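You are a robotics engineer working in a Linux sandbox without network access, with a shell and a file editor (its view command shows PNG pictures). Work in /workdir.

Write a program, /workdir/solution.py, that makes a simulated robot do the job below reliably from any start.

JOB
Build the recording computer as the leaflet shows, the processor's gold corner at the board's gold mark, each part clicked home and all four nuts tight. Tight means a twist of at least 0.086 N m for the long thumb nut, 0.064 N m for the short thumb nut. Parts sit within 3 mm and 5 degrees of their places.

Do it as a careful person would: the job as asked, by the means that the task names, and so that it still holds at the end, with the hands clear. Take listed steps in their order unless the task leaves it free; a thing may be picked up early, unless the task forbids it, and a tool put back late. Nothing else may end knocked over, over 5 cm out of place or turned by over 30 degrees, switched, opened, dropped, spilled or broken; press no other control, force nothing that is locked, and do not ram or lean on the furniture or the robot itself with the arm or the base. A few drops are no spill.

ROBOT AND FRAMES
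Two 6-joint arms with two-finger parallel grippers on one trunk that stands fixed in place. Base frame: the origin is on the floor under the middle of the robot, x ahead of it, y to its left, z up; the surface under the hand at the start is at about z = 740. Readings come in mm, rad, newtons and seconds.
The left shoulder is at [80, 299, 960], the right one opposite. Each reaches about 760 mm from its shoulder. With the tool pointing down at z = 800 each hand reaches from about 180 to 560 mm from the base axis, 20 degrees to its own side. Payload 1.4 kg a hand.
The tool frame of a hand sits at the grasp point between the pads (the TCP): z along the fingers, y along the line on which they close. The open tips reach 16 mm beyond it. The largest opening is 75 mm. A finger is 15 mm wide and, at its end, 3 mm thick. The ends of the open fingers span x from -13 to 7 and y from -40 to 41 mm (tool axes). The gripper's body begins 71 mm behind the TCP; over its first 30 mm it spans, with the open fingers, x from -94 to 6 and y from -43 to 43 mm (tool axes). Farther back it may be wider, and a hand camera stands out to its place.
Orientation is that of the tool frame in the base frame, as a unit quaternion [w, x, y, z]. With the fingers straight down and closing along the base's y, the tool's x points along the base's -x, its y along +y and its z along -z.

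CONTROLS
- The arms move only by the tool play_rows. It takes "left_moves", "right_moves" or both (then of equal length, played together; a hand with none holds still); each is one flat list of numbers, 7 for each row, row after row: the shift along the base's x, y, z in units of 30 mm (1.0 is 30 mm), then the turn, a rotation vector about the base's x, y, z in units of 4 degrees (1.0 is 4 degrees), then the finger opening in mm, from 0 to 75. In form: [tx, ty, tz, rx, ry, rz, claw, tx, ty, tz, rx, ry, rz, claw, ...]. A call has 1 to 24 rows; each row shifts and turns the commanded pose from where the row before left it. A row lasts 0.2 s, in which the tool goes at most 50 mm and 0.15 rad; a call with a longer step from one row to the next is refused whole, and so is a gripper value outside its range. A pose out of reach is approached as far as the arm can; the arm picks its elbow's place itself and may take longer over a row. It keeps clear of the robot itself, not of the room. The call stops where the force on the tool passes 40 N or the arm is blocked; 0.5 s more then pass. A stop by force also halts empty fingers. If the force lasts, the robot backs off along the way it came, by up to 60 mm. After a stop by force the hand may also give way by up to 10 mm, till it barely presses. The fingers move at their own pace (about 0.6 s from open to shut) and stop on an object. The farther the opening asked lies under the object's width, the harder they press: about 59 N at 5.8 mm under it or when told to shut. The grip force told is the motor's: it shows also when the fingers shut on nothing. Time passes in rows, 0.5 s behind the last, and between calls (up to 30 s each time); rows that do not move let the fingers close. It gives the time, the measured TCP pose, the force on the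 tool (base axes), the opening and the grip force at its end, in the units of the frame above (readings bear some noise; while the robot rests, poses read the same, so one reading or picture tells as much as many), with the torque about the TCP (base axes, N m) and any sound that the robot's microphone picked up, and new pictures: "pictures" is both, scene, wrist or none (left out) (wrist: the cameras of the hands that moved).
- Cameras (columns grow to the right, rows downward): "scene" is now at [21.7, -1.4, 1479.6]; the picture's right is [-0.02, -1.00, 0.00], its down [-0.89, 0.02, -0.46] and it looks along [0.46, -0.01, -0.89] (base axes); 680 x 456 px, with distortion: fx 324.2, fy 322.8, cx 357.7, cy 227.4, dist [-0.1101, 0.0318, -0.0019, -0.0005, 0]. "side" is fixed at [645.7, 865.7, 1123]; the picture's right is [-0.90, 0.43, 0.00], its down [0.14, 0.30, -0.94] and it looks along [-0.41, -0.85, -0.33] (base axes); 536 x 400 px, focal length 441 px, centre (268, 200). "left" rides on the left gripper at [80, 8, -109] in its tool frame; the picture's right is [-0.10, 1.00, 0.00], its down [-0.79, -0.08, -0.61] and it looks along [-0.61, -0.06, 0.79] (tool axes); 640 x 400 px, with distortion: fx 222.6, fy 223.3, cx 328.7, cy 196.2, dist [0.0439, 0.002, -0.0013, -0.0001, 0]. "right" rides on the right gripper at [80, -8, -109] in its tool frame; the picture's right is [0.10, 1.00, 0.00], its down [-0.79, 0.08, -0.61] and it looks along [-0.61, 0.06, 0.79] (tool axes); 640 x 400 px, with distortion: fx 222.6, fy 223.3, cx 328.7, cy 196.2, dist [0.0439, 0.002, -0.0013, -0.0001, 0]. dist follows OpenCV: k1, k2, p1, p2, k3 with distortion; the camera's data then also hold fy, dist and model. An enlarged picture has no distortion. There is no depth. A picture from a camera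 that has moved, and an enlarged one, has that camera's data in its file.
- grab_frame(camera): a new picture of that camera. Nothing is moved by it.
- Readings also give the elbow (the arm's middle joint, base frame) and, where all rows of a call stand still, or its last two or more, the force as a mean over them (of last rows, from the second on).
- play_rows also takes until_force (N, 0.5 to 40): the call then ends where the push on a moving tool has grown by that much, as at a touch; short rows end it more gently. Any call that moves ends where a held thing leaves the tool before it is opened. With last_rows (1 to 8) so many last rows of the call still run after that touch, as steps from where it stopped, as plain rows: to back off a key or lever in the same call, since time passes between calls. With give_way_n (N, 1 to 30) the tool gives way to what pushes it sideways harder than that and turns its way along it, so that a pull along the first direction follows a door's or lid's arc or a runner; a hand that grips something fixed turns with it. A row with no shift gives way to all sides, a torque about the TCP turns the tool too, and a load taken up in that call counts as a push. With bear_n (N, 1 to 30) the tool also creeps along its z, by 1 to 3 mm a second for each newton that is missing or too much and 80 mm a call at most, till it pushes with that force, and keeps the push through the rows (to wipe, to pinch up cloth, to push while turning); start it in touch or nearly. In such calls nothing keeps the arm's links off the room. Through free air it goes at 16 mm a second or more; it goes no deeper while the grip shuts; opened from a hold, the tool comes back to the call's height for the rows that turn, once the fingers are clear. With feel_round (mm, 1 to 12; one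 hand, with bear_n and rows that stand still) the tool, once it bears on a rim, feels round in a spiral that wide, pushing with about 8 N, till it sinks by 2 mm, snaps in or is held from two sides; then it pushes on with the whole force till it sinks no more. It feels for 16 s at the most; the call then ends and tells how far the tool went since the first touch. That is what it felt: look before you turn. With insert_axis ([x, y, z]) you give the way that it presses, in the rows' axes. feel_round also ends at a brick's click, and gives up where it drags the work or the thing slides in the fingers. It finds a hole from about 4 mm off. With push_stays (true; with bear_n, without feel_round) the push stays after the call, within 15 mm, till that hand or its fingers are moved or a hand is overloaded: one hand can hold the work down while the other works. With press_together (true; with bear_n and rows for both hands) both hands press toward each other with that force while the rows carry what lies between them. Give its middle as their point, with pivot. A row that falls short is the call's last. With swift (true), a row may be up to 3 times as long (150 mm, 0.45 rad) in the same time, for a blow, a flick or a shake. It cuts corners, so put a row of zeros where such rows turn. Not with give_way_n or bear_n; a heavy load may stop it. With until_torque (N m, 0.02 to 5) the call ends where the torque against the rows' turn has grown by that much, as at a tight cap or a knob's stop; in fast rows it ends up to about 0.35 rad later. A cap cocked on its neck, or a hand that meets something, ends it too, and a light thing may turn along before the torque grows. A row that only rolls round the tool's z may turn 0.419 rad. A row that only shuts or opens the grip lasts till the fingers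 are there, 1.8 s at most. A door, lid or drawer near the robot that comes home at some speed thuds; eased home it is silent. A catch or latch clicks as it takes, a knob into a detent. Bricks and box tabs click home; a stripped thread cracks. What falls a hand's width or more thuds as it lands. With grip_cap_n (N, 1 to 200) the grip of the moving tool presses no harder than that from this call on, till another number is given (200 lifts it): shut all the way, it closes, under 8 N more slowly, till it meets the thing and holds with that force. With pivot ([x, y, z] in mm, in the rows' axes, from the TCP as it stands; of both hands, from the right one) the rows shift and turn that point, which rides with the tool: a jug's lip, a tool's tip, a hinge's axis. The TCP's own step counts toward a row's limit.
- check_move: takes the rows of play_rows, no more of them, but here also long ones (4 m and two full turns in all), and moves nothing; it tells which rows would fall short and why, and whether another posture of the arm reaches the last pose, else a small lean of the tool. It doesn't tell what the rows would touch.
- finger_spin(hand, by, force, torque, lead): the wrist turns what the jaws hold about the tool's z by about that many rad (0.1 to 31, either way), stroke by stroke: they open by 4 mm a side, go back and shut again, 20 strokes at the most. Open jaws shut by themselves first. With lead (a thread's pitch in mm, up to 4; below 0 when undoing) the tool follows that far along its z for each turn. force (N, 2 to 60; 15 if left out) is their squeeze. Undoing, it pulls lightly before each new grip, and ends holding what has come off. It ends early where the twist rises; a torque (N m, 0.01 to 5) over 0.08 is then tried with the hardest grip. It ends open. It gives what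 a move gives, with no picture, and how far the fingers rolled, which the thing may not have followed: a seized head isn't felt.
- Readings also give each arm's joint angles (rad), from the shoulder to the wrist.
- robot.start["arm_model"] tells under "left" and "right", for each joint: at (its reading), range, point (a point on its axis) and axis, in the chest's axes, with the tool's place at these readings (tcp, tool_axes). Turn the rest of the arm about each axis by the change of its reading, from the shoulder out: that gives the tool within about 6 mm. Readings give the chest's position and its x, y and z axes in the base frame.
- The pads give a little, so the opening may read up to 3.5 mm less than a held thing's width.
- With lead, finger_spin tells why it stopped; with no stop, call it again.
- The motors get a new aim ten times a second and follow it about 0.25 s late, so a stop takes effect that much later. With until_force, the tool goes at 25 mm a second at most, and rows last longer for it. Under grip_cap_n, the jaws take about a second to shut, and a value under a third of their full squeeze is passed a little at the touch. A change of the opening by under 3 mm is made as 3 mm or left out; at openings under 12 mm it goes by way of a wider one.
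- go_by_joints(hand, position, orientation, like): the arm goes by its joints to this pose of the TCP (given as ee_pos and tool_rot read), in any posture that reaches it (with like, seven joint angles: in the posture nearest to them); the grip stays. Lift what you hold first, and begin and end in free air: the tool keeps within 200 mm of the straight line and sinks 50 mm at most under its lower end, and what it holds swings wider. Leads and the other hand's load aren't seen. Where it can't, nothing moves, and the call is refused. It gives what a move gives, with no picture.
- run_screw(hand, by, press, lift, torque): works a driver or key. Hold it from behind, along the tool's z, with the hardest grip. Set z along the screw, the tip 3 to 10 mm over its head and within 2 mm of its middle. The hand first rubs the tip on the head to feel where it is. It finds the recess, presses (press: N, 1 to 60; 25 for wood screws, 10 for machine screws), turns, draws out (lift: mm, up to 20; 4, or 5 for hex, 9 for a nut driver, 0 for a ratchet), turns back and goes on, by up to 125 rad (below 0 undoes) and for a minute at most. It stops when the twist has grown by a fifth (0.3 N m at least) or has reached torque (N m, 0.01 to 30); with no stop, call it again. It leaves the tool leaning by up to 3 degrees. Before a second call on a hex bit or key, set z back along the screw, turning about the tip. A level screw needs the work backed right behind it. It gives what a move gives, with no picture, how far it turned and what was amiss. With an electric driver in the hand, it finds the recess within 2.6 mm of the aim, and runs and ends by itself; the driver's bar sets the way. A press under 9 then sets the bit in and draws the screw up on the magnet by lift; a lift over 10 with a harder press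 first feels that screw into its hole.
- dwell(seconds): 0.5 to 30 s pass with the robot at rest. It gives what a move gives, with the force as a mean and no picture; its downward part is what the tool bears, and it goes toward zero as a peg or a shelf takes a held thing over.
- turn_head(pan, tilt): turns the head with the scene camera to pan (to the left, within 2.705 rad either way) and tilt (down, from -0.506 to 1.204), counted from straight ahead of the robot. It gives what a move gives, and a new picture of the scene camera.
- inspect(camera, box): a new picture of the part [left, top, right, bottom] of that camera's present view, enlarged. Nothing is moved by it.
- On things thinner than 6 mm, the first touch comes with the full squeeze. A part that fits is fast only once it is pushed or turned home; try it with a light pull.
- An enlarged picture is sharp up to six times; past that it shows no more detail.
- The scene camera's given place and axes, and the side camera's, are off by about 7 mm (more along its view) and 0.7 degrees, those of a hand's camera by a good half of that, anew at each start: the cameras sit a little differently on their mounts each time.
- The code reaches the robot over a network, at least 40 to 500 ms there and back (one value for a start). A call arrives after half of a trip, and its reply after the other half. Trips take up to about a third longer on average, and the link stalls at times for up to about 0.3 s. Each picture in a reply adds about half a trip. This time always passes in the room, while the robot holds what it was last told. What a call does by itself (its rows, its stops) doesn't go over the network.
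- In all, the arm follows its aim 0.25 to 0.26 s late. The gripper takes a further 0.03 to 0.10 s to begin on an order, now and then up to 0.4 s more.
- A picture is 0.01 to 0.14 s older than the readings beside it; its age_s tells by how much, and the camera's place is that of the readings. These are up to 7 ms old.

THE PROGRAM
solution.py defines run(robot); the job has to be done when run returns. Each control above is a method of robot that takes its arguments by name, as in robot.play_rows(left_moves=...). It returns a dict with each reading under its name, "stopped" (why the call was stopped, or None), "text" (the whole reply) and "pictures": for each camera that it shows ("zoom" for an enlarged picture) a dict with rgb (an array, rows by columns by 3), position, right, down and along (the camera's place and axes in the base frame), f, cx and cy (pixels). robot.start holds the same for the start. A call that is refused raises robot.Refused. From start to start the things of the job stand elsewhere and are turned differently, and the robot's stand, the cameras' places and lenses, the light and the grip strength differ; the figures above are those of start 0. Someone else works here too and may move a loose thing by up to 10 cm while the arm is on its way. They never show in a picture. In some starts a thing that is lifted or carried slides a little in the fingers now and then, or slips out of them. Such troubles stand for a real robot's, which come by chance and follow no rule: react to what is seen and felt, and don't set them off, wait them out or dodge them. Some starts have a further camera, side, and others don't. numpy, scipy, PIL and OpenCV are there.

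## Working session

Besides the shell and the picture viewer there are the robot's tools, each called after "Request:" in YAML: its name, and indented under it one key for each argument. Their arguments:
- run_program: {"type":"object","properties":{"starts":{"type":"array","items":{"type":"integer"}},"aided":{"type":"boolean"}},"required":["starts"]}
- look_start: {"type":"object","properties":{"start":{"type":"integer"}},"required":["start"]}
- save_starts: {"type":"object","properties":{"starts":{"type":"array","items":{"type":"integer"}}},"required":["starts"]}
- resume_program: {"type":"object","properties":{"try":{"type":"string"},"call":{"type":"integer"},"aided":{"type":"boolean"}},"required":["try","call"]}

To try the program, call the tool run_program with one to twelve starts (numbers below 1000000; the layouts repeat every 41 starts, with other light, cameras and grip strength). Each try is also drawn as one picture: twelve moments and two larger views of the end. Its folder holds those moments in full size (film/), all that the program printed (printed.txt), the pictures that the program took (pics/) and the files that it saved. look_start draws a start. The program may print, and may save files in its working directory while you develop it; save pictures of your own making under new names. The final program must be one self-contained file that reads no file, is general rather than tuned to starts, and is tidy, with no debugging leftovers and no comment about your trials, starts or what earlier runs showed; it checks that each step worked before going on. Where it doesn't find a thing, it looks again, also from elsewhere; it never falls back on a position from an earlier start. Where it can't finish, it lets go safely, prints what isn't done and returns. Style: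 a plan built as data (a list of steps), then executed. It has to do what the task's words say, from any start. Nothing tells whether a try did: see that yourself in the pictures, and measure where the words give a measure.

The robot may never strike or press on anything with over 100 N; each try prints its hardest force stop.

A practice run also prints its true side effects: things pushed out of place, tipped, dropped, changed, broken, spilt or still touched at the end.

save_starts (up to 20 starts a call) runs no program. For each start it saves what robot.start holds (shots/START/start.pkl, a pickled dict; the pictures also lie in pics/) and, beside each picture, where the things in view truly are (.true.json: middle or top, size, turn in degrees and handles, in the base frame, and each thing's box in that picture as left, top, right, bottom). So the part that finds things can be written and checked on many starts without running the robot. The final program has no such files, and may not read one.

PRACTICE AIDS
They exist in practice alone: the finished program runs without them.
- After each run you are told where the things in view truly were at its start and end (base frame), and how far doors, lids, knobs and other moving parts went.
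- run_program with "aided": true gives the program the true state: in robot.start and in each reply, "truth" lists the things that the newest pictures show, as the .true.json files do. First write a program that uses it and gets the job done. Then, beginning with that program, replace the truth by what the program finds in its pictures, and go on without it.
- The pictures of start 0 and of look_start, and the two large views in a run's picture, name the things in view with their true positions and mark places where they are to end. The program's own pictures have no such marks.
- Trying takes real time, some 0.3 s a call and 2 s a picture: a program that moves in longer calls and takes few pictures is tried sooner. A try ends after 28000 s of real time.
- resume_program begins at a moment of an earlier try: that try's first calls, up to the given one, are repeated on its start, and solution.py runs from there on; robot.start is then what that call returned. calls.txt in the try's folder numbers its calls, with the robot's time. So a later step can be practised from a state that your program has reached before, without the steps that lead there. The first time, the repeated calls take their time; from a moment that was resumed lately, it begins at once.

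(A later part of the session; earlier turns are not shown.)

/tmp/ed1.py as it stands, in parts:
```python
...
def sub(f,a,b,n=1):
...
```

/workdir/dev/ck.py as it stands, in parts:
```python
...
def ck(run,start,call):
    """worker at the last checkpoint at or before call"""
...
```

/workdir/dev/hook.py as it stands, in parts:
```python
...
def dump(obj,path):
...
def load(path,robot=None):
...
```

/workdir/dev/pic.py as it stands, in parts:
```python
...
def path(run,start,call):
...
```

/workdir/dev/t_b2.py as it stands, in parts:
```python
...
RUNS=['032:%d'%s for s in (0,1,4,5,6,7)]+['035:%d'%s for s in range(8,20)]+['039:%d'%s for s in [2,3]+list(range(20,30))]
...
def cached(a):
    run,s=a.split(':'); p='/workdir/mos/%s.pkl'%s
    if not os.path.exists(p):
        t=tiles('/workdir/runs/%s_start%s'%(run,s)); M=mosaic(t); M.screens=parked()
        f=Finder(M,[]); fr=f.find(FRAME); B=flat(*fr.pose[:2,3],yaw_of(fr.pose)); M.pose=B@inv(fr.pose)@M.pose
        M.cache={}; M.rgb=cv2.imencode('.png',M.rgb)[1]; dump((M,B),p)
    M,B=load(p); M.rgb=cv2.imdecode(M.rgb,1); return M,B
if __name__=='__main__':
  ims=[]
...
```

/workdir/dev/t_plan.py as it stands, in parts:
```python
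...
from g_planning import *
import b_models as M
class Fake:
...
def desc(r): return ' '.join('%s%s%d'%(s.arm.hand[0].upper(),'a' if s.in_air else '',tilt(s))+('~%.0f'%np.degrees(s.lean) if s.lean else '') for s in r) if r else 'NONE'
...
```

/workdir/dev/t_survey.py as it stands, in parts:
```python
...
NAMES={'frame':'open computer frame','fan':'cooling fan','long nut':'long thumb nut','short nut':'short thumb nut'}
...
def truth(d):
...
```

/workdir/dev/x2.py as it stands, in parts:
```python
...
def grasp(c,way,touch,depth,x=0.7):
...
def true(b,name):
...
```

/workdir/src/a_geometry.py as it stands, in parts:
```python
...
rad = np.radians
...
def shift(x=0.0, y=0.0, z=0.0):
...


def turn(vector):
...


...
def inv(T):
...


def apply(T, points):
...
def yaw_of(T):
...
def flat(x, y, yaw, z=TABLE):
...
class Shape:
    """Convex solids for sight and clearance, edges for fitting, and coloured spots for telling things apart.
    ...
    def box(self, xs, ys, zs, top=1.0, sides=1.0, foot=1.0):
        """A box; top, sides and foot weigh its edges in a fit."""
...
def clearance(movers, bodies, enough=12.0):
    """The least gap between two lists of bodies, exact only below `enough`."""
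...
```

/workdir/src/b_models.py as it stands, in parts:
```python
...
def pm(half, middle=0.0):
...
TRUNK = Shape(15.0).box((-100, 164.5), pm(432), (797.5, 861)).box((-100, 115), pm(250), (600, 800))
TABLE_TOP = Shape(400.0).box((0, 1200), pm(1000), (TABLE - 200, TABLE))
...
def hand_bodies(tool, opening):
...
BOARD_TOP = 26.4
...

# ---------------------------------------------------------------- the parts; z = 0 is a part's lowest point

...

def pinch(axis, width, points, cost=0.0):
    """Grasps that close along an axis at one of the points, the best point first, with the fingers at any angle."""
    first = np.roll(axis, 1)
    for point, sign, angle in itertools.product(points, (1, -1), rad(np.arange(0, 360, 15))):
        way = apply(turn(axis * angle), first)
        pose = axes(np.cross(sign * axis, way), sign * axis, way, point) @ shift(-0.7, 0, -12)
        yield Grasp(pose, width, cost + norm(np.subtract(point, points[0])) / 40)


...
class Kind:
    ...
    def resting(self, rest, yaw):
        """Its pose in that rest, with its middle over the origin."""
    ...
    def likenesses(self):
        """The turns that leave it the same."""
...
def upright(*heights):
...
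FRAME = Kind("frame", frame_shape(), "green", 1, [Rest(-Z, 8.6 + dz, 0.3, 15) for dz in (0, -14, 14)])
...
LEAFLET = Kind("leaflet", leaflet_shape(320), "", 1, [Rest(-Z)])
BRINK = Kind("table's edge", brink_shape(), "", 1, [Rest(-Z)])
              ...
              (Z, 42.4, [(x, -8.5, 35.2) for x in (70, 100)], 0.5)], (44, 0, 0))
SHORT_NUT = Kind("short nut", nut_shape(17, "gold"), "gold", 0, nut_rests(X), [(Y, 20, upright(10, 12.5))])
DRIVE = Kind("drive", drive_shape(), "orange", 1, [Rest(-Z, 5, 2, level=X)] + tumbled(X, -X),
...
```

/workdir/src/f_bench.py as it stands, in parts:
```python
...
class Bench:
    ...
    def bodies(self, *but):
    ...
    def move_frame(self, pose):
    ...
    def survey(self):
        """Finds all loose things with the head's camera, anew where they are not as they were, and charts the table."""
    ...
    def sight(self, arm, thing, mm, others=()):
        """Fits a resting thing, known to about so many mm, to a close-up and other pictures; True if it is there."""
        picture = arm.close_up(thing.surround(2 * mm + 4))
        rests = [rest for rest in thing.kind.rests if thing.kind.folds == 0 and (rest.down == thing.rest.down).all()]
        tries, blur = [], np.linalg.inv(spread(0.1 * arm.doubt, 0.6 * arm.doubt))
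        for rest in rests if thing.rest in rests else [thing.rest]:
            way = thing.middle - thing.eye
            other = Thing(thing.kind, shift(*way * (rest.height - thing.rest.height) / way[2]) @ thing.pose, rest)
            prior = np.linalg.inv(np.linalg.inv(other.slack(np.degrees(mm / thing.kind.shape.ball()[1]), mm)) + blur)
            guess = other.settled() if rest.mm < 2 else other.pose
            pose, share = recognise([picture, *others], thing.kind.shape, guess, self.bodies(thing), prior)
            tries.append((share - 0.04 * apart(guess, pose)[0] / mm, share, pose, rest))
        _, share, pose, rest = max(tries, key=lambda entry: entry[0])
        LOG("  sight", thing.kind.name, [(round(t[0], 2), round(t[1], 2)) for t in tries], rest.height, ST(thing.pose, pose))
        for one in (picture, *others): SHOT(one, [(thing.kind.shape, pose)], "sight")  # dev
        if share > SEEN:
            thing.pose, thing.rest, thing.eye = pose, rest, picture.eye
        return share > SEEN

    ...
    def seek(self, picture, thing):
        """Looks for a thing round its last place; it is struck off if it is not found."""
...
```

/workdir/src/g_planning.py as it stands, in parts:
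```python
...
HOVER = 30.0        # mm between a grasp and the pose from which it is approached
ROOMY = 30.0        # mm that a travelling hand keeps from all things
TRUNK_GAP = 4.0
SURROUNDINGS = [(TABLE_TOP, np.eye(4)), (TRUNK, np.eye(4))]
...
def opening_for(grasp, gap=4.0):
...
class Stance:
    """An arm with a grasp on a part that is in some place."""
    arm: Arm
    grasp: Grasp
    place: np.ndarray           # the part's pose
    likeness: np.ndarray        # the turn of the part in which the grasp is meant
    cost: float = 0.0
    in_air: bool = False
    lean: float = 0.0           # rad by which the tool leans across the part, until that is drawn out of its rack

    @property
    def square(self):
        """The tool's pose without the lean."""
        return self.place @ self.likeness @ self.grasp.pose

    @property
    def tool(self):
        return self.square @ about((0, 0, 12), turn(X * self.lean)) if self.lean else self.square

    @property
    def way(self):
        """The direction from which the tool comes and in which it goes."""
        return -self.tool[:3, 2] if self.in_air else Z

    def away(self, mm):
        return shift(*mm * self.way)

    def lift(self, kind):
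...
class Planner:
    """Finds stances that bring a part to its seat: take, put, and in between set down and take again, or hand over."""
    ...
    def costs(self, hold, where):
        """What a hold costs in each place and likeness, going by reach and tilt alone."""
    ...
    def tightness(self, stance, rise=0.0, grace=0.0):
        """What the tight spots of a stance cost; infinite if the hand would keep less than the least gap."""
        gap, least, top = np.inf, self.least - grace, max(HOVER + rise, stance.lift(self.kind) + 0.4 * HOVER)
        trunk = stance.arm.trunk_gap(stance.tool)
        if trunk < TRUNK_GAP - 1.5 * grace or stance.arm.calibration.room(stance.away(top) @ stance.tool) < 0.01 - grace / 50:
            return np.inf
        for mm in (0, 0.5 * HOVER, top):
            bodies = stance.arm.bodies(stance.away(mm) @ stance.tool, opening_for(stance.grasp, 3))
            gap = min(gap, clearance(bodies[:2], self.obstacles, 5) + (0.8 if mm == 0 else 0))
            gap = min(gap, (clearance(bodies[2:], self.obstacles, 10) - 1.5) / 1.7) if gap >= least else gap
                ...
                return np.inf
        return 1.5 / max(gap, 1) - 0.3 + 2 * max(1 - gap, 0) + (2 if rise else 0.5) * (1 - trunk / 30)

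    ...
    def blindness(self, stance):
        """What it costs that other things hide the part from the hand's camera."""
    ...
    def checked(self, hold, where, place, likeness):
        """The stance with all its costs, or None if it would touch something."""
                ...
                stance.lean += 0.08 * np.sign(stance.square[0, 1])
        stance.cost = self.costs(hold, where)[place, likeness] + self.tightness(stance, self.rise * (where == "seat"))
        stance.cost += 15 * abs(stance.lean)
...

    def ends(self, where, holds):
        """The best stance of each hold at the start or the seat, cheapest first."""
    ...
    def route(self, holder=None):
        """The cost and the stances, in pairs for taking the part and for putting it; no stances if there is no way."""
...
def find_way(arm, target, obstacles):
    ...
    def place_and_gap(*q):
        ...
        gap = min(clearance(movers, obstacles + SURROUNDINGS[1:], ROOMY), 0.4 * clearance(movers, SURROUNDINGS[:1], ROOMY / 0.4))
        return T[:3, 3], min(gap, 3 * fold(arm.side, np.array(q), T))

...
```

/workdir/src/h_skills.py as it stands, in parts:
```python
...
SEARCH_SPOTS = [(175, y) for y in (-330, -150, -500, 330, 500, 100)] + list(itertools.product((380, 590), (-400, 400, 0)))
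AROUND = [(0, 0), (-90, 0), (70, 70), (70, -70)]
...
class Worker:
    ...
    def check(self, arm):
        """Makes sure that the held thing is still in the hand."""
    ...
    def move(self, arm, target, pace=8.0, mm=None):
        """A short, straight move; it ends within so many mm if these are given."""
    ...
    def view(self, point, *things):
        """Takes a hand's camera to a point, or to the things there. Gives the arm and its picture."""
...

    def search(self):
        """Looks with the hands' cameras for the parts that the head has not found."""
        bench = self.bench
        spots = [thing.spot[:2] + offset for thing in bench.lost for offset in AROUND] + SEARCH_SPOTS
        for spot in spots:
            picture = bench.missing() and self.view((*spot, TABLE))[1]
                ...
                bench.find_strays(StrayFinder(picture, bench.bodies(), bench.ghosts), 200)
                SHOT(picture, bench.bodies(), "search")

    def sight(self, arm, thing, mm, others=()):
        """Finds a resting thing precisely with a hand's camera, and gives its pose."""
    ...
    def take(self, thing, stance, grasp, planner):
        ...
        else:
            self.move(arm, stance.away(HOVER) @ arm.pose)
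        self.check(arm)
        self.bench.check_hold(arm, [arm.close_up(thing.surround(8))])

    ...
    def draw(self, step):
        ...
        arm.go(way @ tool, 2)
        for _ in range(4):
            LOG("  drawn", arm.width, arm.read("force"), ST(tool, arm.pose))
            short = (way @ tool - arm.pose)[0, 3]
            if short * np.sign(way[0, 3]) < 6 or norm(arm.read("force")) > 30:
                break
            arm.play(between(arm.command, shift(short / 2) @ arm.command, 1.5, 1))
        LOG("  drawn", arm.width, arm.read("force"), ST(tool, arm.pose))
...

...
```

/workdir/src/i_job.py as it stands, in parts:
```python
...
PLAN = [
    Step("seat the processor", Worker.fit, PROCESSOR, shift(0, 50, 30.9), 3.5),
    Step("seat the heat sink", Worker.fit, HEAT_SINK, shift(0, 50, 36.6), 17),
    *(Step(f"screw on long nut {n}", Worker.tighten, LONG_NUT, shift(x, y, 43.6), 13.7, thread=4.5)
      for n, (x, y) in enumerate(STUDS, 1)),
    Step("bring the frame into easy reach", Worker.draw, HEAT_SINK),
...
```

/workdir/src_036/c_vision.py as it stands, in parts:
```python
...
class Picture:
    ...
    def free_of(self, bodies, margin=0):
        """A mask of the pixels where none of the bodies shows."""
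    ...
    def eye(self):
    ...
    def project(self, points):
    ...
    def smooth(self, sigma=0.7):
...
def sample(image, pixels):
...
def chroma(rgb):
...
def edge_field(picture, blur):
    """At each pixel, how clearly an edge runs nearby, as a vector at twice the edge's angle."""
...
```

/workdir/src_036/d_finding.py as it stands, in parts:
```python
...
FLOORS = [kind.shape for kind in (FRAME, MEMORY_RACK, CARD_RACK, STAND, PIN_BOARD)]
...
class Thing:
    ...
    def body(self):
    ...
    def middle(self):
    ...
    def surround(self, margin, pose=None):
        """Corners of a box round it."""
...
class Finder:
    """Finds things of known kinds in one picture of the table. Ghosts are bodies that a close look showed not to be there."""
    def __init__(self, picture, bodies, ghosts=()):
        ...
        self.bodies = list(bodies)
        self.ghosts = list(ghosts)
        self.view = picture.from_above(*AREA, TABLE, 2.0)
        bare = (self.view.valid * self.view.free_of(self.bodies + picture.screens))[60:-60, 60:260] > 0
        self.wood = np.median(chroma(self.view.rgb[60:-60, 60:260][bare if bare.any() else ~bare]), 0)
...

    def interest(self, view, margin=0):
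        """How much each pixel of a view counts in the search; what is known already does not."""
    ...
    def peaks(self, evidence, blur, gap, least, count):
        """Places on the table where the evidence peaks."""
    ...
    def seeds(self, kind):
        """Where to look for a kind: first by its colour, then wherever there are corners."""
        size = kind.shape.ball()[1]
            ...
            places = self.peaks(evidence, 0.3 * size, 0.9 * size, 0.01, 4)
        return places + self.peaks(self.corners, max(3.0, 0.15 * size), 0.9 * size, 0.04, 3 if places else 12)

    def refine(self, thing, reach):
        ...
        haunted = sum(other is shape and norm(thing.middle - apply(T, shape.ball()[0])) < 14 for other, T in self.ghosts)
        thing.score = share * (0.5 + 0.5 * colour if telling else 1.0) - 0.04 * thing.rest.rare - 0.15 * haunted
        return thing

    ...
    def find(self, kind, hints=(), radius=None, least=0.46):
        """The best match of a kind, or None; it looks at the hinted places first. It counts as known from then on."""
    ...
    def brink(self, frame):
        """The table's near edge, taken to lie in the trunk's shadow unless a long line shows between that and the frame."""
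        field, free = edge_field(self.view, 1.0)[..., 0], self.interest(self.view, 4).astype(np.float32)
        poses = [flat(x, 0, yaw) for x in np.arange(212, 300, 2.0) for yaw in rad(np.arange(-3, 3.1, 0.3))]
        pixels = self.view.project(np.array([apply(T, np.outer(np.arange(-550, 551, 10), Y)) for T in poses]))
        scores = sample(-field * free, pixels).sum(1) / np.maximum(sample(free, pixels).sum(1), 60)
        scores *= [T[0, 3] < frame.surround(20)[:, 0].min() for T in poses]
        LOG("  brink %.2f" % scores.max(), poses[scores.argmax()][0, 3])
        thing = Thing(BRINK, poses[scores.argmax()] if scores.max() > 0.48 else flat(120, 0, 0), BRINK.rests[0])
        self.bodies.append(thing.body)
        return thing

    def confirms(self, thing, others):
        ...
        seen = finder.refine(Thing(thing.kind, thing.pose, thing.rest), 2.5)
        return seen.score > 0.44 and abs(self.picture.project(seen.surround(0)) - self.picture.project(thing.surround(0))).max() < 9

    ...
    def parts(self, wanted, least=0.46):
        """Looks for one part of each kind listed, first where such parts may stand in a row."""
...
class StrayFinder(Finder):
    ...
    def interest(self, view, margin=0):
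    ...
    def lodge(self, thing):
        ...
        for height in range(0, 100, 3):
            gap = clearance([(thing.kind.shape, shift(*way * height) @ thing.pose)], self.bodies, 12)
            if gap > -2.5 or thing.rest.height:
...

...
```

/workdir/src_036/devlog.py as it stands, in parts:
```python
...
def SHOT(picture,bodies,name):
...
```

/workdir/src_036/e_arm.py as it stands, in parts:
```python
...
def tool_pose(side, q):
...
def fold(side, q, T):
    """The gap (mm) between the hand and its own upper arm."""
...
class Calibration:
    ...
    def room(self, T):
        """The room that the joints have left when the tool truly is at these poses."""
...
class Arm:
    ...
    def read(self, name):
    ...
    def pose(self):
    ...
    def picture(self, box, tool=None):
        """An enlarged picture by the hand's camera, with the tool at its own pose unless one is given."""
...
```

View /workdir/v/s.png

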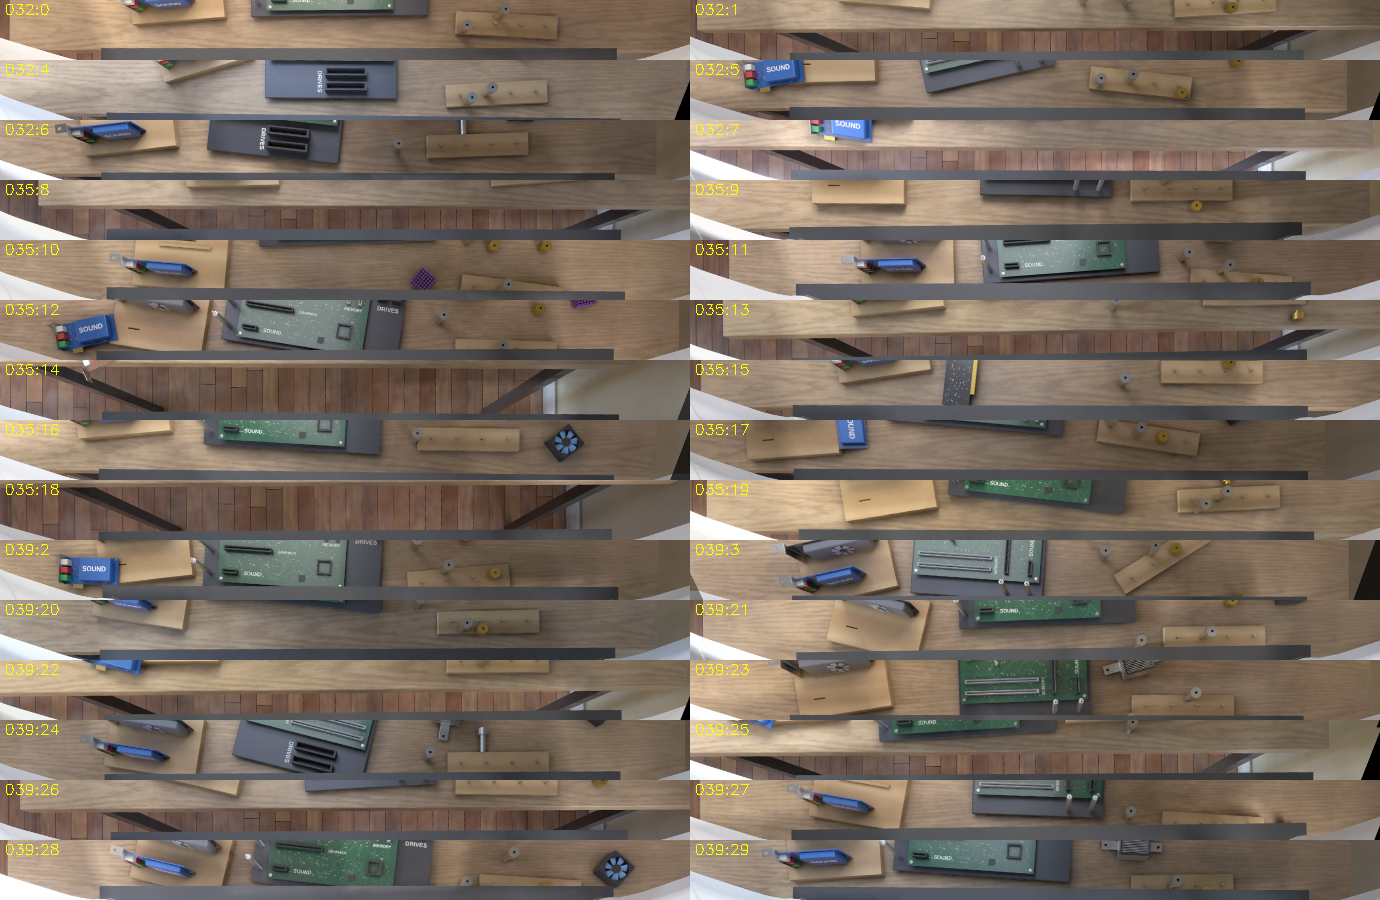

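```bash
cd /workdir; cp -r src src_039; cat > /tmp/e1.py <<'E'
exec(open('/tmp/ed1.py').read())
sub('d_finding.py','''        """The table's near edge, taken to lie in the trunk's shadow unless a long line shows between that and the frame."""
        field, free = edge_field(self.view, 1.0)[..., 0], self.interest(self.view, 4).astype(np.float32)
        poses = [flat(x, 0, yaw) for x in np.arange(212, 300, 2.0) for yaw in rad(np.arange(-3, 3.1, 0.3))]
        pixels = self.view.project(np.array([apply(T, np.outer(np.arange(-550, 551, 10), Y)) for T in poses]))
        scores = sample(-field * free, pixels).sum(1) / np.maximum(sample(free, pixels).sum(1), 60)
        scores *= [T[0, 3] < frame.surround(20)[:, 0].min() for T in poses]
        LOG("  brink %.2f" % scores.max(), poses[scores.argmax()][0, 3])
        thing = Thing(BRINK, poses[scores.argmax()] if scores.max() > 0.48 else flat(120, 0, 0), BRINK.rests[0])
''','''        """The table's near edge: a long line at which the colour of the wood ends. Else it lies in the trunk's shadow."""
        free = self.interest(self.view, 4).astype(np.float32)
        odd = np.clip(norm(chroma(self.view.smooth(1.5)) - self.wood, axis=2) / 0.15, 0, 1).astype(np.float32)
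        poses = [flat(x, 0, yaw) for x in np.arange(212, 300, 2.0) for yaw in rad(np.arange(-3, 3.1, 0.3))]

        def along(image, dx):
            pixels = self.view.project(np.array([apply(T, np.outer(np.arange(-550, 551, 10), Y) + dx * X) for T in poses]))
            return sample(image * free, pixels).sum(1) / np.maximum(sample(free, pixels).sum(1), 60)

        scores = np.minimum(-along(edge_field(self.view, 1.0)[..., 0], 0), along(odd, -14) - along(odd, 6) + 0.1)
        scores *= [T[0, 3] < frame.surround(20)[:, 0].min() for T in poses]
        LOG("  brink %.2f" % scores.max(), poses[scores.argmax()][0, 3])
        thing = Thing(BRINK, poses[scores.argmax()] if scores.max() > 0.38 else flat(120, 0, 0), BRINK.rests[0])
''')
E
cat /tmp/ed1.py; python /tmp/e1.py; cd dev; cat > t_nuts.py <<'E'
from t_b2 import *
d_finding.LOG=lambda *a: out.append(' '.join(str(x) for x in a)) if 'brink' in a[0] else None
K={v.name:v for k,v in vars(M_).items() if isinstance(v,Kind)} if (M_:=__import__('b_models')) else 0
def others(a,M,B):
    p='/workdir/mos/o%s.pkl'%a.split(':')[1]
    if not os.path.exists(p):
        f=Finder(M,[(FRAME.shape,B)]); fr=Thing(FRAME,B,FRAME.rests[0])
        foot=f.find(LEAFLET_FOOT,[np.array([max(B[0,3]+280,640),0,TABLE])],220,0.3); th=[fr,Thing(LEAFLET,foot.pose,LEAFLET.rests[0])]
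        f.bodies=[t.body for t in th]; f.brink(fr); th+=f.parts([k for k in PARTS if k.folds]); dump(th,p)
    return load(p)
if __name__=='__main__':
  for a in [r for r in RUNS if int(r.split(':')[1]) in eval(sys.argv[1])]:
    out=[]; M,B=cached(a); th=others(a,M,B); t0=time.time(); out=[]; f=Finder(M,[t.body for t in th]); f.brink(th[0])
    nuts=f.parts([k for k in PARTS if not k.folds]); tr=truth('/workdir/runs/%s_start%s'%tuple(a.split(':')))
    off=np.r_[[t for t in tr if 'frame' in t[0]][0][1][:2]-apply(B,[18,0,0])[:2],0]; tn=[t for t in tr if 'nut' in t[0]]
    for x in nuts:
        c=[t for t in tn if t[0]==NAMES[x.kind.name] and norm(x.middle+off-t[1])<16]
        if c: tn=[t for t in tn if t is not c[0]]
        tilt=np.degrees(np.arccos(np.clip(x.pose[2,2],-1,1)))
        out.append('%s%.2f'%(x.kind.name[0],x.score)+(' GHOST%s'%x.middle.round() if not c else ' TILT' if abs(tilt-float(c[0][3]))>12 else ''))
    print(a,'%.0fs'%(time.time()-t0),' '.join(out),' '.join('MISS %s %s t%s'%(t[0][0],t[1],t[3]) for t in tn),flush=True)
E
(python t_nuts.py "range(0,30,2)" > /tmp/a.txt 2>&1 &  python t_nuts.py "range(1,30,2)" > /tmp/b.txt 2>&1; wait); cat /tmp/a.txt /tmp/b.txt
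```

```text
import re
def sub(f,a,b,n=1):
    p='/workdir/src/'+f; s=open(p).read(); assert s.count(a)>=1,(f,a[:60]); assert n==0 or s.count(a)==n,(f,a[:60],s.count(a)); open(p,'w').write(s.replace(a,b))
Traceback (most recent call last):
  File "/workdir/dev/t_nuts.py", line 14, in <module>
    nuts=f.parts([k for k in PARTS if not k.folds]); tr=truth('/workdir/runs/%s_start%s'%tuple(a.split(':')))
                                                        ~~~~~^^^^^^^^^^^^^^^^^^^^^^^^^^^^^^^^^^^^^^^^^^^^^^^^
  File "/workdir/dev/t_survey.py", line 15, in truth
    for l in open(d+'/truth.txt'):
             ~~~~^^^^^^^^^^^^^^^^
FileNotFoundError: [Errno 2] No such file or directory: '/workdir/runs/032_start0/truth.txt'
Traceback (most recent call last):
  File "/workdir/dev/t_nuts.py", line 14, in <module>
    nuts=f.parts([k for k in PARTS if not k.folds]); tr=truth('/workdir/runs/%s_start%s'%tuple(a.split(':')))
                                                        ~~~~~^^^^^^^^^^^^^^^^^^^^^^^^^^^^^^^^^^^^^^^^^^^^^^^^
  File "/workdir/dev/t_survey.py", line 15, in truth
    for l in open(d+'/truth.txt'):
             ~~~~^^^^^^^^^^^^^^^^
FileNotFoundError: [Errno 2] No such file or directory: '/workdir/runs/032_start1/truth.txt'
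```

```bash
cd /workdir/dev; cat truths.py | head -20; python - <<'E'
s=open('t_nuts.py').read()
s=s.replace("tr=truth('/workdir/runs/%s_start%s'%tuple(a.split(':')))","tr=shot_truth(int(a.split(':')[1]))")
s=s.replace("def others(","""def shot_truth(s):
    T={}
    for f in glob.glob('/workdir/shots/%d/pics/*.true.json'%s):
        j=json.load(open(f)); j=j if isinstance(j,list) else j['things']
        for t in j: T[(t['name'],tuple(t['centre']))]=(t['name'],np.array(t['centre']),t.get('yaw'),t.get('tilt'))
    return list(T.values())
def others(""")
open('t_nuts.py','w').write(s)
E
(python t_nuts.py "range(0,30,2)" > /tmp/a.txt 2>&1 &  python t_nuts.py "range(1,30,2)" > /tmp/b.txt 2>&1; wait); cat /tmp/a.txt /tmp/b.txt
```

```text
import json,glob,sys
for s in eval(sys.argv[1]):
    T={}
    for f in glob.glob('/workdir/shots/%d/pics/*.true.json'%s):
        for e in json.load(open(f))['things']: T[(e['name'],tuple(e['centre']))]=e
    o=[]
    for (n,m),e in sorted(T.items()):
        if any(k in n for k in ('frame','card')) or ('nut' in n and (m[0]<215 or e['tilt'])) or e['tilt'] or m[0]>600: o.append('%s(%d,%d)%d%s'%(n.replace('open computer ','').replace(' thumb nut','').replace(' card','')[:5],*m[:2],e['yaw'],'/t%d'%e['tilt'] if e['tilt'] else ''))
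    print(s,' '.join(o))
032:0 3s   brink 0.18 214.0 s0.86 s0.89 l0.80 l0.79 
032:4 3s   brink 0.00 212.0 s0.83 s0.85 l0.84 l0.83 
032:6 12s   brink 0.00 212.0 s0.87 s0.87 l0.80 l0.55 
035:8 3s   brink 0.70 236.0 s0.87 s0.80 l0.76 l0.73 
035:10 3s   brink 0.11 216.0 s0.87 s0.87 l0.86 l0.77 
035:12 7s   brink 0.00 212.0 s0.85 l0.79 l0.86 
035:14 4s   brink 0.61 278.0 s0.86 s0.89 l0.81 l0.75 
035:16 3s   brink 0.00 212.0 s0.85 s0.84 l0.80 l0.73 
035:18 3s   brink 0.72 282.0 s0.75 s0.83 l0.84 l0.82 
039:2 3s   brink 0.00 212.0 s0.91 s0.87 l0.82 l0.79 
039:20 3s   brink 0.19 214.0 s0.87 s0.87 l0.82 l0.78 
039:22 4s   brink 0.67 228.0 s0.88 s0.85 l0.75 l0.77 
039:24 11s   brink 0.00 212.0 s0.82 s0.84 l0.82 l0.59 
039:26 3s   brink 0.76 232.0 s0.84 s0.83 l0.77 l0.81 
039:28 6s   brink 0.00 212.0 s0.85 l0.72 l0.79 MISS s [ 181. -368.  758.] t0
032:1 3s   brink 0.77 230.0 s0.85 s0.88 l0.84 l0.81 
032:5 3s   brink 0.00 212.0 s0.82 s0.85 l0.80 l0.83 
032:7 4s   brink 0.54 234.0 s0.87 s0.73 l0.81 l0.76 
035:9 4s   brink 0.31 214.0 s0.81 s0.87 l0.79 l0.75 
035:11 5s   brink 0.00 212.0 s0.86 l0.76 l0.80 MISS s [ 184. -397.  758.] t0
035:13 6s   brink 0.67 226.0 s0.87 s0.58 l0.73 l0.76 GHOST[ 303. -385.  763.] MISS l [ 300. -384.  773.] t0
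035:15 3s   brink 0.24 272.0 s0.85 s0.84 l0.75 l0.80 
035:17 3s   brink 0.20 216.0 s0.86 s0.87 l0.78 l0.80 
035:19 3s   brink 0.00 212.0 s0.89 s0.60 l0.79 l0.85 
039:3 7s   brink 0.00 212.0 s0.86 l0.77 l0.77 
039:21 3s   brink 0.00 212.0 s0.86 s0.86 l0.79 l0.80 
039:23 11s   brink 0.00 212.0 s0.85 s0.86 l0.86 MISS l [ 173. -159.  763.] t0
039:25 6s   brink 0.43 220.0 s0.85 s0.87 l0.82 l0.74 GHOST[303. 559. 748.] MISS l [ 275. -148.  763.] t0
039:27 7s   brink 0.00 212.0 l0.78 l0.80 MISS s [ 174. -336.  758.] t0 MISS s [ 182. -468.  748.] t0
039:29 7s   brink -0.00 212.0 s0.87 l0.85 l0.76 MISS s [ 181. -300.  758.] t0
```

```bash
cd /workdir; grep -a -h "sight \(long\|short\) nut" runs/039_start*/log.txt | python -c "
import sys,re,numpy as np
L={'long':[],'short':[]}
for l in sys.stdin:
    v=[float(x) for x in re.findall(r'\(?(-?\d\.\d+)\)?\)',l.split(']')[0])]
    L[l.split()[1]].append(max(v))
for k,v in L.items(): print(k,np.sort(v).round(2))
"; for s in 20 2 29; do grep -a -B4 "needs another" runs/039_start$s/log.txt | grep -a -v "look" | cut -c1-170 | head -12; done
```

```text
long [0.   0.   0.23 0.28 0.29 0.49 0.67 0.7  0.7  0.73 0.74 0.74 0.74 0.75
 0.77 0.78 0.78 0.79 0.79 0.8  0.8  0.8  0.8  0.81 0.81 0.81 0.82 0.82
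 0.82 0.82 0.82 0.82 0.83 0.83 0.83 0.83 0.83 0.83 0.83 0.84 0.84 0.84
 0.85 0.85 0.85 0.85 0.85 0.86 0.87 0.87 0.88 0.88 0.93]
short [0.02 0.21 0.37 0.4  0.48 0.5  0.5  0.51 0.52 0.63 0.65 0.65 0.74 0.76
 0.77 0.77 0.77 0.77 0.78 0.78 0.78 0.78 0.78 0.79 0.8  0.8  0.8  0.8
 0.81 0.81 0.82 0.82 0.83 0.83 0.84 0.84 0.84 0.84 0.85 0.85 0.85 0.85
 0.85 0.85 0.86 0.86 0.86 0.86 0.86 0.86 0.86 0.86 0.86 0.87 0.87 0.87
 0.87 0.87 0.87 0.88 0.88 0.88 0.88 0.88 0.88 0.88 0.89 0.89 0.89 0.89
 0.89 0.89 0.9  0.9  0.9  0.91 0.91 0.91 0.91 0.91 0.92 0.93]
route 1.2 ['l15', 'l15'] @971/1628 cpu224
 travel left 44 [ 230.1 -237.4  791.4] tilt 15 @971/1628 cpu225
  sight short nut [((0.78), (0.81)), ((0.8), (0.81))] 10 [0.0 0.0 -9.8|-2.6 1.6 10.0]
TROUBLE Trouble the short nut needs another grasp @975/1644 cpu225
route 1.3 ['l15', 'l15'] @975/1644 cpu230
 travel left 9 [ 227.3 -235.5  803.9] tilt 15 @975/1644 cpu230
  sight short nut [((0.74), (0.76)), ((0.82), (0.84))] 10 [-0.0 0.0 -12.0|-0.4 1.8 0.0]
TROUBLE Trouble the short nut needs another grasp @978/1652 cpu230
route 2.5 ['l30', 'l30'] @978/1652 cpu234
 travel left 17 [ 228.7 -231.5  800. ] tilt 30 @978/1652 cpu234
  sight short nut [((0.85), (0.87)), ((0.86), (0.86))] 10 [-0.0 -0.0 12.7|-0.1 -0.1 0.0]
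TROUBLE Trouble the short nut needs another grasp @981/1660 cpu235
route 0.5 ['l15', 'l15'] @800/1320 cpu216
 travel left 49 [ 293.4 -203.6  791.4] tilt 15 @800/1320 cpu217
  sight short nut [((0.77), (0.77)), ((0.27), (0.31))] 0 [-0.1 0.0 12.8|-0.0 0.0 -0.0]
TROUBLE Trouble the short nut needs another grasp @805/1337 cpu218
--
route 2.5 ['l30', 'l30'] @937/1591 cpu240
 travel left 46 [ 223.7 -258.6  790. ] tilt 30 @937/1591 cpu241
  sight short nut [((0.8), (0.85)), ((0.86), (0.86))] 10 [-0.0 0.0 10.2|-3.2 4.1 10.0]
TROUBLE Trouble the short nut needs another grasp @941/1612 cpu242
  sight short nut [((0.86), (0.87)), ((0.39), (0.46))] 0 [0.1 -0.0 32.2|-1.1 0.1 -0.1]
  sight short nut [((0.82), (0.85)), ((0.37), (0.43))] 0 [0.0 -0.1 3.8|0.1 -1.4 -0.1]
TROUBLE Trouble the short nut needs another grasp @1011/1661 cpu256
```

```bash
cd /workdir; cat > /tmp/e2.py <<'E'
exec(open('/tmp/ed1.py').read())
sub('b_models.py','''# ---------------------------------------------------------------- the parts; z = 0''','''FRAME_BULK = Shape(12.0).box((-156, 192), pm(130), (-40, 12.6)).box(pm(122), pm(122), (-40, BOARD_TOP))


# ---------------------------------------------------------------- the parts; z = 0''')
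sub('d_finding.py','''        self.ghosts = list(ghosts)
        self.view''','''        self.ghosts = list(ghosts)
        self.bulk = [(FRAME_BULK, T) for shape, T in bodies if shape is FRAME.shape]
        self.view''')
sub('d_finding.py','''        """Where to look for a kind: first by its colour, then wherever there are corners."""''','''        """Where to look for a kind: first by its colour or its hole, then wherever there are corners."""''')
sub('d_finding.py','''        return places + self.peaks(self.corners, max(3.0, 0.15 * size), 0.9 * size, 0.04, 3 if places else 12)
''','''        else:
            light = np.log(self.view.rgb.mean(2, dtype=np.float32) + 10)
            pits = cv2.morphologyEx(light, cv2.MORPH_BLACKHAT, np.eye(7, dtype=np.uint8))
            for line in (np.eye(7)[::-1], np.ones((1, 7)), np.ones((7, 1))):
                pits = np.minimum(pits, cv2.morphologyEx(light, cv2.MORPH_BLACKHAT, line.astype(np.uint8)))
            places = self.peaks(pits, 1.0, 0.9 * size, 0.08, 4)
        return places + self.peaks(self.corners, max(3.0, 0.15 * size), 0.9 * size, 0.04, 3 if kind.colour and places else 12)

    def admits(self, thing, picture):
        """Whether a thing can be there: over the table, not in the frame, and if it is a nut, not in the outline of a part."""
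        off = any(shape is BRINK.shape and apply(inv(T), thing.middle)[0] < 0 for shape, T in self.bodies)
        if thing.kind.folds == 0:
            free = picture.free_of([body for body in self.bodies if body[0] not in FLOORS])
            off |= free[picture.free_of([thing.body]) == 0].sum() < 0.5 * (1 - picture.free_of([thing.body])).sum()
        return not off and (thing.kind is FRAME or clearance([thing.body], self.bulk, 0) > -5)
''')
sub('d_finding.py','''- 0.04 * thing.rest.rare - 0.15 * haunted
''','''- 0.04 * thing.rest.rare - 0.3 * haunted
        thing.score *= self.admits(thing, part)
''')
sub('d_finding.py','''            gap = clearance([(thing.kind.shape, shift(*way * height) @ thing.pose)], self.bodies, 12)''','''            gap = clearance([(thing.kind.shape, shift(*way * height) @ thing.pose)], self.bodies + self.bulk, 12)''')
sub('d_finding.py','''seen.score > 0.44 and''','''seen.score > 0.35 and''')
sub('f_bench.py','''        _, share, pose, rest = max(tries, key=lambda entry: entry[0])
''','''        _, share, pose, rest = max(tries, key=lambda entry: entry[0])
        pose = pose @ turn(Z * -yaw_of(inv(thing.pose) @ pose) * (thing.kind.folds == 0))
''')
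E
python /tmp/e2.py; grep -n "def yaw_of" -A3 src/a_geometry.py; cd dev; (python t_nuts.py "range(0,30,2)" > /tmp/a.txt 2>&1 &  python t_nuts.py "range(1,30,2)" > /tmp/b.txt 2>&1; wait); cat /tmp/a.txt /tmp/b.txt | sed 's/ brink [^ ]* [^ ]*//'
```

```text
100:def yaw_of(T):
101-    return np.arctan2(T[1, 0], T[0, 0])
102-
103-
032:0 3s   s0.86 s0.89 l0.79 l0.80 
032:4 3s   s0.83 s0.85 l0.83 l0.84 
032:6 13s   s0.87 s0.87 l0.80 l0.55 
035:8 3s   s0.87 s0.80 l0.73 l0.77 
035:10 3s   s0.87 s0.87 l0.86 l0.77 
035:12 8s   s0.85 l0.78 l0.86 
035:14 3s   s0.86 s0.89 l0.81 l0.75 
035:16 3s   s0.85 s0.84 l0.73 l0.80 
035:18 3s   s0.75 s0.83 l0.83 l0.83 
039:2 3s   s0.91 s0.87 l0.79 l0.82 
039:20 3s   s0.87 s0.87 l0.78 l0.82 
039:22 3s   s0.88 s0.85 l0.77 l0.76 
039:24 13s   s0.82 s0.84 l0.82 l0.59 
039:26 3s   s0.84 s0.83 l0.81 l0.77 
039:28 6s   s0.85 l0.79 l0.72 MISS s [ 181. -368.  758.] t0
032:1 3s   s0.85 s0.88 l0.83 l0.81 
032:5 3s   s0.82 s0.85 l0.80 l0.83 
032:7 3s   s0.87 s0.73 l0.81 l0.76 
035:9 3s   s0.81 s0.87 l0.78 l0.75 
035:11 5s   s0.86 l0.76 l0.80 MISS s [ 184. -397.  758.] t0
035:13 6s   s0.87 s0.58 l0.76 GHOST[ 303. -385.  763.] l0.73 MISS l [ 300. -384.  773.] t0
035:15 3s   s0.85 s0.84 l0.80 l0.74 
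035:17 4s   s0.86 s0.87 l0.78 l0.80 
035:19 4s   s0.89 s0.60 l0.79 l0.85 
039:3 7s   s0.86 l0.77 l0.77 
039:21 3s   s0.86 s0.86 l0.79 l0.80 
039:23 13s   s0.85 s0.86 l0.86 MISS l [ 173. -159.  763.] t0
039:25 5s   s0.85 s0.87 l0.81 l0.82 
039:27 7s   l0.78 l0.80 MISS s [ 174. -336.  758.] t0 MISS s [ 182. -468.  748.] t0
039:29 7s   s0.87 l0.85 l0.75 MISS s [ 181. -300.  758.] t0
```

```bash
cd /workdir; cat > /tmp/e3.py <<'E'
exec(open('/tmp/ed1.py').read())
sub('g_planning.py','''    lean: float = 0.0           # rad by which the tool leans across the part, until that is drawn out of its rack
''','''    lean: float = 0.0           # rad by which the tool leans across the part, until that is drawn out of its rack
    slant: float = 0.0          # by how much the way up bends away from the trunk, once the part is clear of its rest
''')
sub('g_planning.py','''        return shift(*mm * self.way)
''','''        return shift(*mm * self.way + self.slant * max(mm - CLEAR, 0) * X)

    def trunk_gap(self, top):
        return min(self.arm.trunk_gap(self.away(mm) @ self.tool) for mm in (0, CLEAR, 2 * CLEAR, top))
''')
sub('g_planning.py','''ROOMY = 30.0 ''','''CLEAR = 12.0        # mm by which a part has to be lifted to be clear of its rack or pin
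ROOMY = 30.0 ''')
sub('g_planning.py','''        trunk = stance.arm.trunk_gap(stance.tool)
        if trunk''','''        trunk = stance.trunk_gap(top)
        if trunk''')
sub('g_planning.py','''(2 if rise else 0.5) * (1 - trunk / 30)''','''(3 if rise else 0.7) * (1 - trunk / 30) ** 2''')
sub('g_planning.py','''        stance.cost = self.costs(hold, where)[place, likeness] + self.tightness''','''        if where == "start" and stance.trunk_gap(1.4 * HOVER) < 20:
            stance.slant = 0.8
        stance.cost = self.costs(hold, where)[place, likeness] + self.tightness''')
sub('g_planning.py','''        return T[:3, 3], min(gap, 3 * fold(arm.side, np.array(q), T))''','''        reckoned = clearance(hand_bodies(tool_pose(arm.side, np.array(q)), 75), SURROUNDINGS[1:], ROOMY / 2)
        return T[:3, 3], min(gap, 2 * reckoned, 3 * fold(arm.side, np.array(q), T))''')
sub('h_skills.py','''            self.move(arm, stance.away(HOVER) @ arm.pose)
        self.check(arm)''','''            for way in [stance.away(mm) @ arm.pose for mm in [CLEAR] * bool(stance.slant) + [HOVER]]:
                self.move(arm, way)
        self.check(arm)''')
sub('h_skills.py','''        spots = [thing.spot[:2] + offset for thing in bench.lost for offset in AROUND] + SEARCH_SPOTS
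        for spot in spots:''','''        for _ in range(4):
            if self.verify():
                break
            self.survey()
        spots = [thing.spot[:2] + offset for thing in bench.lost for offset in AROUND] + SEARCH_SPOTS
        for spot in spots:''')
sub('h_skills.py','''                SHOT(picture, bench.bodies(), "search")
''','''                SHOT(picture, bench.bodies(), "search")
                self.verify()
''')
sub('h_skills.py','''    def search(self):
        """Looks with the hands' cameras for the parts that the head has not found."""''','''    def verify(self):
        """Takes a close look at each part that is in doubt, and forgets it if it is not there. True if all were there."""
        bench, count = self.bench, len(self.bench.things)
        for thing in [thing for thing in bench.things if thing.kind in bench.kinds and thing.doubtful]:
            arm, picture = self.view(thing.middle, thing)
            if arm and not bench.sight(arm, thing, 5) and not bench.seek(picture, thing):
                bench.lost.remove(thing)
        return len(bench.things) == count

    def search(self):
        """Looks with the hands' cameras for the parts that the head has not surely found."""''')
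sub('d_finding.py','''    @property
    def spot(self):''','''    @property
    def doubtful(self):
        return self.score < (0.6 if self.kind.folds else 0.75)

    @property
    def spot(self):''')
sub('f_bench.py','''            thing.pose, thing.rest, thing.eye = pose, rest, picture.eye
''','''            thing.pose, thing.rest, thing.eye, thing.score = pose, rest, picture.eye, 1.0
''')
E
python /tmp/e3.py; cd dev; cat > t_r.py <<'E'
"""t_r.py RUN START CALL [DX] [kind:N] : route for the step at a checkpoint; env AT=x,y,z,rest puts the first loose part of the kind there"""
from ck import *
from t_plan import desc,tilt
import g_planning
def setup(run,s,c,dx=0,name=None):
    w,step=ck(run,int(s),int(c)); b=w.bench
    b.things=[t for t in b.things if t is b.frame or t.seat is not None or t.kind is BRINK or t.kind is LEAFLET or clearance([t.body],[(FRAME_BULK,b.frame.pose)],0)>-5 or t in [a.held for a in w.rig.arms]]
    if dx: b.move_frame(shift(float(dx))@b.frame.pose)
    if name: step=next(p for p in PLAN if name in p.name)
    if 'AT' in os.environ:
        x,y,r,yaw=eval(os.environ['AT']); b.things=[t for t in b.things if t.kind is not step.kind or t.seat is not None]
        b.things.append(Thing(step.kind,shift(x,y)@step.kind.resting(step.kind.rests[r],rad(yaw)),step.kind.rests[r]))
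    return w,step
def why(p,where,n=10):
    b=p.bench; kind=p.kind; names={id(x.kind.shape):x.kind.name for x in b.things}; names[id(TRUNK)]='trunk'; names[id(TABLE_TOP)]='table'; rows=[]
    for hold in p.holds:
        c=p.costs(hold,where)[0]
        for k in np.flatnonzero(np.isfinite(c)):
            s=Stance(*hold,p.places[where][0],kind.likenesses[k],slant=.8*(where=='start')); B=s.arm.bodies(s.tool,opening_for(s.grasp,3))
            g=min((clearance([m],[o],12),['f','f','palm','wrist','fore'][i],names[id(o[0])]) for i,m in enumerate(B) for o in p.obstacles)
            rows.append((-min(g[0],s.trunk_gap(42)),s.arm.hand[0],tilt(s),'yaw %.0f'%np.degrees(np.arctan2(-s.tool[0,1],s.tool[1,1])),'room %.2f'%s.arm.calibration.room(s.tool),'top %.2f'%s.arm.calibration.room(s.away(42)@s.tool),'gap %.1f %s-%s'%g,'trunk %.0f'%s.trunk_gap(42),apply(s.grasp.pose,[.7,0,12]).round(),'c%.1f t%.1f b%.1f'%(c[k],p.tightness(s),p.blindness(s))))
    for r in sorted(rows,key=lambda r:r[0])[:n]: print('  ',*r[1:])
    print(len(rows))
if __name__=='__main__':
    w,step=setup(*sys.argv[1:]); b=w.bench
    for t in [t for t in b.things if t.kind is step.kind and t.seat is None]:
      for least in (1,-2):
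        t0=time.time(); p=Planner(b,t,b.frame.pose@step.seat,step.rise,least=least); cost,r=p.route()
        print(t.middle,'least',least,desc(r),'%.1f'%cost,r and [round(s.cost,1) for s in r],len(p.ends('start',p.holds)),len(p.ends('seat',p.holds)),'%.0fs'%(time.time()-t0))
        if least==1 and 'WHY' in os.environ: why(p,os.environ['WHY'],int(os.environ.get('NW',10)))
        if r: break
E
WHY=start NW=5 AT="173-5,-159,0,0" python t_r.py 039 23 313 0; WHY=start NW=4 python t_r.py 039 27 1465 19;  WHY=start NW=4 AT="181-5,-368,1,0" python t_r.py 039 28 1123
```

```text
===== screw on long nut 1 @313/626 cpu95
[ 168. -159.  763.] least 1 R30 R30 3.1 [np.float64(1.6), np.float64(1.5)] 6 32 6s
   r 45 yaw -0 room 0.36 top 0.17 gap 7.2 f-trunk trunk 9 [ 0.  0. 39.] c0.4 t1.5 b0.0
   r 45 yaw -0 room 0.36 top 0.17 gap 7.2 f-trunk trunk 9 [ 0.  0. 39.] c0.4 t1.5 b0.0
   r 30 yaw -0 room 0.36 top 0.39 gap 5.3 f-trunk trunk 5 [ 0.  0. 39.] c0.2 t1.4 b0.1
   r 30 yaw -0 room 0.36 top 0.39 gap 5.3 f-trunk trunk 5 [ 0.  0. 39.] c0.2 t1.4 b0.1
   r 15 yaw -0 room 0.34 top 0.33 gap 2.2 f-trunk trunk 5 [ 0.  0. 39.] c0.0 t1.7 b12.0
298
===== screw on short nut 1 @1465/2120 cpu432
[ 186.65 -331.8   760.11] least 1 NONE inf None 0 76 6s
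   r 30 yaw -23 room 0.24 top 0.24 gap -3.2 f-short nut trunk -2 [ 0.  0. 10.] c0.2 tinf b0.0
   r 30 yaw -23 room 0.24 top 0.24 gap -3.2 f-short nut trunk -2 [ 0.  0. 10.] c0.2 tinf b0.0
   r 34 yaw -23 room 0.26 top 0.26 gap 0.4 f-short nut trunk -4 [ 0.  0. 10.] c1.0 tinf b0.0
   r 34 yaw -23 room 0.26 top 0.26 gap 0.4 f-short nut trunk -4 [ 0.  0. 10.] c1.0 tinf b0.0
162
[ 186.65 -331.8   760.11] least -2 NONE inf None 0 80 6s
[ 178.88 -340.89  748.52] least 1 NONE inf None 0 76 7s
   r 30 yaw 16 room 0.21 top 0.21 gap -3.2 f-short nut trunk -1 [ 0.  0. 12.] c0.4 tinf b0.0
   r 30 yaw 16 room 0.21 top 0.21 gap -3.2 f-short nut trunk -1 [ 0.  0. 12.] c0.4 tinf b0.0
   r 30 yaw 16 room 0.22 top 0.22 gap -3.2 f-short nut trunk -1 [ 0.  0. 10.] c0.4 tinf b0.0
   r 30 yaw 16 room 0.22 top 0.22 gap -3.2 f-short nut trunk -1 [ 0.  0. 10.] c0.4 tinf b0.0
222
[ 178.88 -340.89  748.52] least -2 NONE inf None 0 80 7s
===== screw on short nut 2 @1123/1942 cpu581
[ 176.  -368.   758.5] least 1 NONE inf None 0 60 11s
   r 30 yaw -0 room 0.23 top 0.24 gap 12.0 f-card rack trunk 4 [ 0.  0. 10.] c0.2 tinf b0.0
   r 30 yaw -0 room 0.23 top 0.24 gap 12.0 f-card rack trunk 4 [ 0.  0. 10.] c0.2 tinf b0.0
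   r 30 yaw -0 room 0.22 top 0.24 gap 12.0 f-card rack trunk 3 [ 0.  0. 12.] c0.3 tinf b0.0
   r 30 yaw -0 room 0.22 top 0.24 gap 12.0 f-card rack trunk 3 [ 0.  0. 12.] c0.3 tinf b0.0
222
[ 176.  -368.   758.5] least -2 NONE inf None 0 68 11s
```

```bash
cd /workdir; cat > /tmp/e4.py <<'E'
exec(open('/tmp/ed1.py').read())
sub('b_models.py','''def pinch(axis, width, points, cost=0.0):''','''def pinch(axis, width, points, cost=0.0, more_angles=()):''')
sub('b_models.py','''rad(np.arange(0, 360, 15))):
        way = apply''','''rad(np.r_[0:360:15, more_angles])):
        way = apply''')
sub('b_models.py','''[(Y, 20, upright(10, 12.5))])''','''[(Y, 20, upright(10, 12.5), 0, (37, 143, 217, 323))])''')
sub('g_planning.py','''        if trunk < TRUNK_GAP - 1.5 * grace or''','''        if trunk < TRUNK_GAP + 1.2 * (least - 1) or''')
E
python /tmp/e4.py; cd dev; WHY=start NW=2 AT="174-5,-336,1,0" python t_r.py 039 27 1465 19;  WHY=start NW=2 AT="181-5,-368,1,0" python t_r.py 039 28 1123; AT="182-5,-468,0,0" python t_r.py 039 27 1465 19;  WHY=start python t_r.py 039 2 781 30; python pic.py '039:2:o07[89]*sight.jpg' '039:2:o00*survey.jpg'
```

```text
===== screw on short nut 1 @1465/2120 cpu432
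[ 169.  -336.   758.5] least 1 NONE inf None 0 92 7s
   r 37 yaw -0 room 0.23 top 0.22 gap 12.0 f-card rack trunk 1 [ 0.  0. 10.] c0.4 tinf b0.0
   r 37 yaw -0 room 0.23 top 0.22 gap 12.0 f-card rack trunk 1 [ 0.  0. 10.] c0.4 tinf b0.0
232
[ 169.  -336.   758.5] least -2 R37 R37 3.1 [np.float64(1.1), np.float64(2.1)] 2 96 8s
===== screw on short nut 2 @1123/1942 cpu581
[ 176.  -368.   758.5] least 1 R37 R37 3.9 [np.float64(0.7), np.float64(3.2)] 4 76 13s
   r 37 yaw -0 room 0.29 top 0.28 gap 11.1 f-pin board trunk 6 [ 0.  0. 10.] c0.3 t0.4 b0.0
   r 37 yaw -0 room 0.29 top 0.28 gap 11.1 f-pin board trunk 6 [ 0.  0. 10.] c0.3 t0.4 b0.0
282
===== screw on short nut 1 @1465/2120 cpu432
[ 177.  -468.   748.5] least 1 R15 R15 0.5 [np.float64(0.1), np.float64(0.3)] 16 92 8s
===== click in the sound card @781/1284 cpu194
[220.49 542.12 752.49] least 1 L25 La49 Ra48 R30 5.7 [np.float64(0.1), np.float64(0.0), np.float64(0.0), np.float64(0.8)] 23 77 6s
   l 35 yaw 87 room 0.25 top 0.13 gap 12.0 f-card rack trunk 30 [70. -8. 35.] c0.3 t0.0 b0.0
   l 20 yaw 87 room 0.33 top 0.39 gap 12.0 f-card rack trunk 30 [70. -9. 35.] c0.1 t0.0 b0.0
   l 5 yaw 87 room 0.32 top 0.38 gap 12.0 f-card rack trunk 30 [70. -8. 35.] c0.0 t0.0 b0.0
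   l 10 yaw 87 room 0.32 top 0.38 gap 12.0 f-card rack trunk 28 [70. -8. 35.] c0.0 t0.0 b0.0
   l 25 yaw 87 room 0.31 top 0.37 gap 12.0 f-card rack trunk 26 [70. -9. 35.] c0.1 t0.0 b0.0
   l 40 yaw 87 room 0.30 top 0.36 gap 11.9 f-table trunk 24 [70. -8. 35.] c0.3 t0.0 b0.0
   l 5 yaw 87 room 0.32 top 0.38 gap 9.5 f-table trunk 30 [70. -4. 35.] c0.0 t0.0 b0.0
   l 10 yaw 87 room 0.32 top 0.38 gap 9.1 f-table trunk 28 [70. -4. 35.] c0.0 t0.0 b0.0
   l 20 yaw 87 room 0.33 top 0.39 gap 8.3 f-table trunk 30 [70. -4. 35.] c0.1 t0.0 b0.0
   l 25 yaw 87 room 0.31 top 0.37 gap 8.0 f-table trunk 26 [70. -4. 35.] c0.1 t0.0 b0.0
43
```

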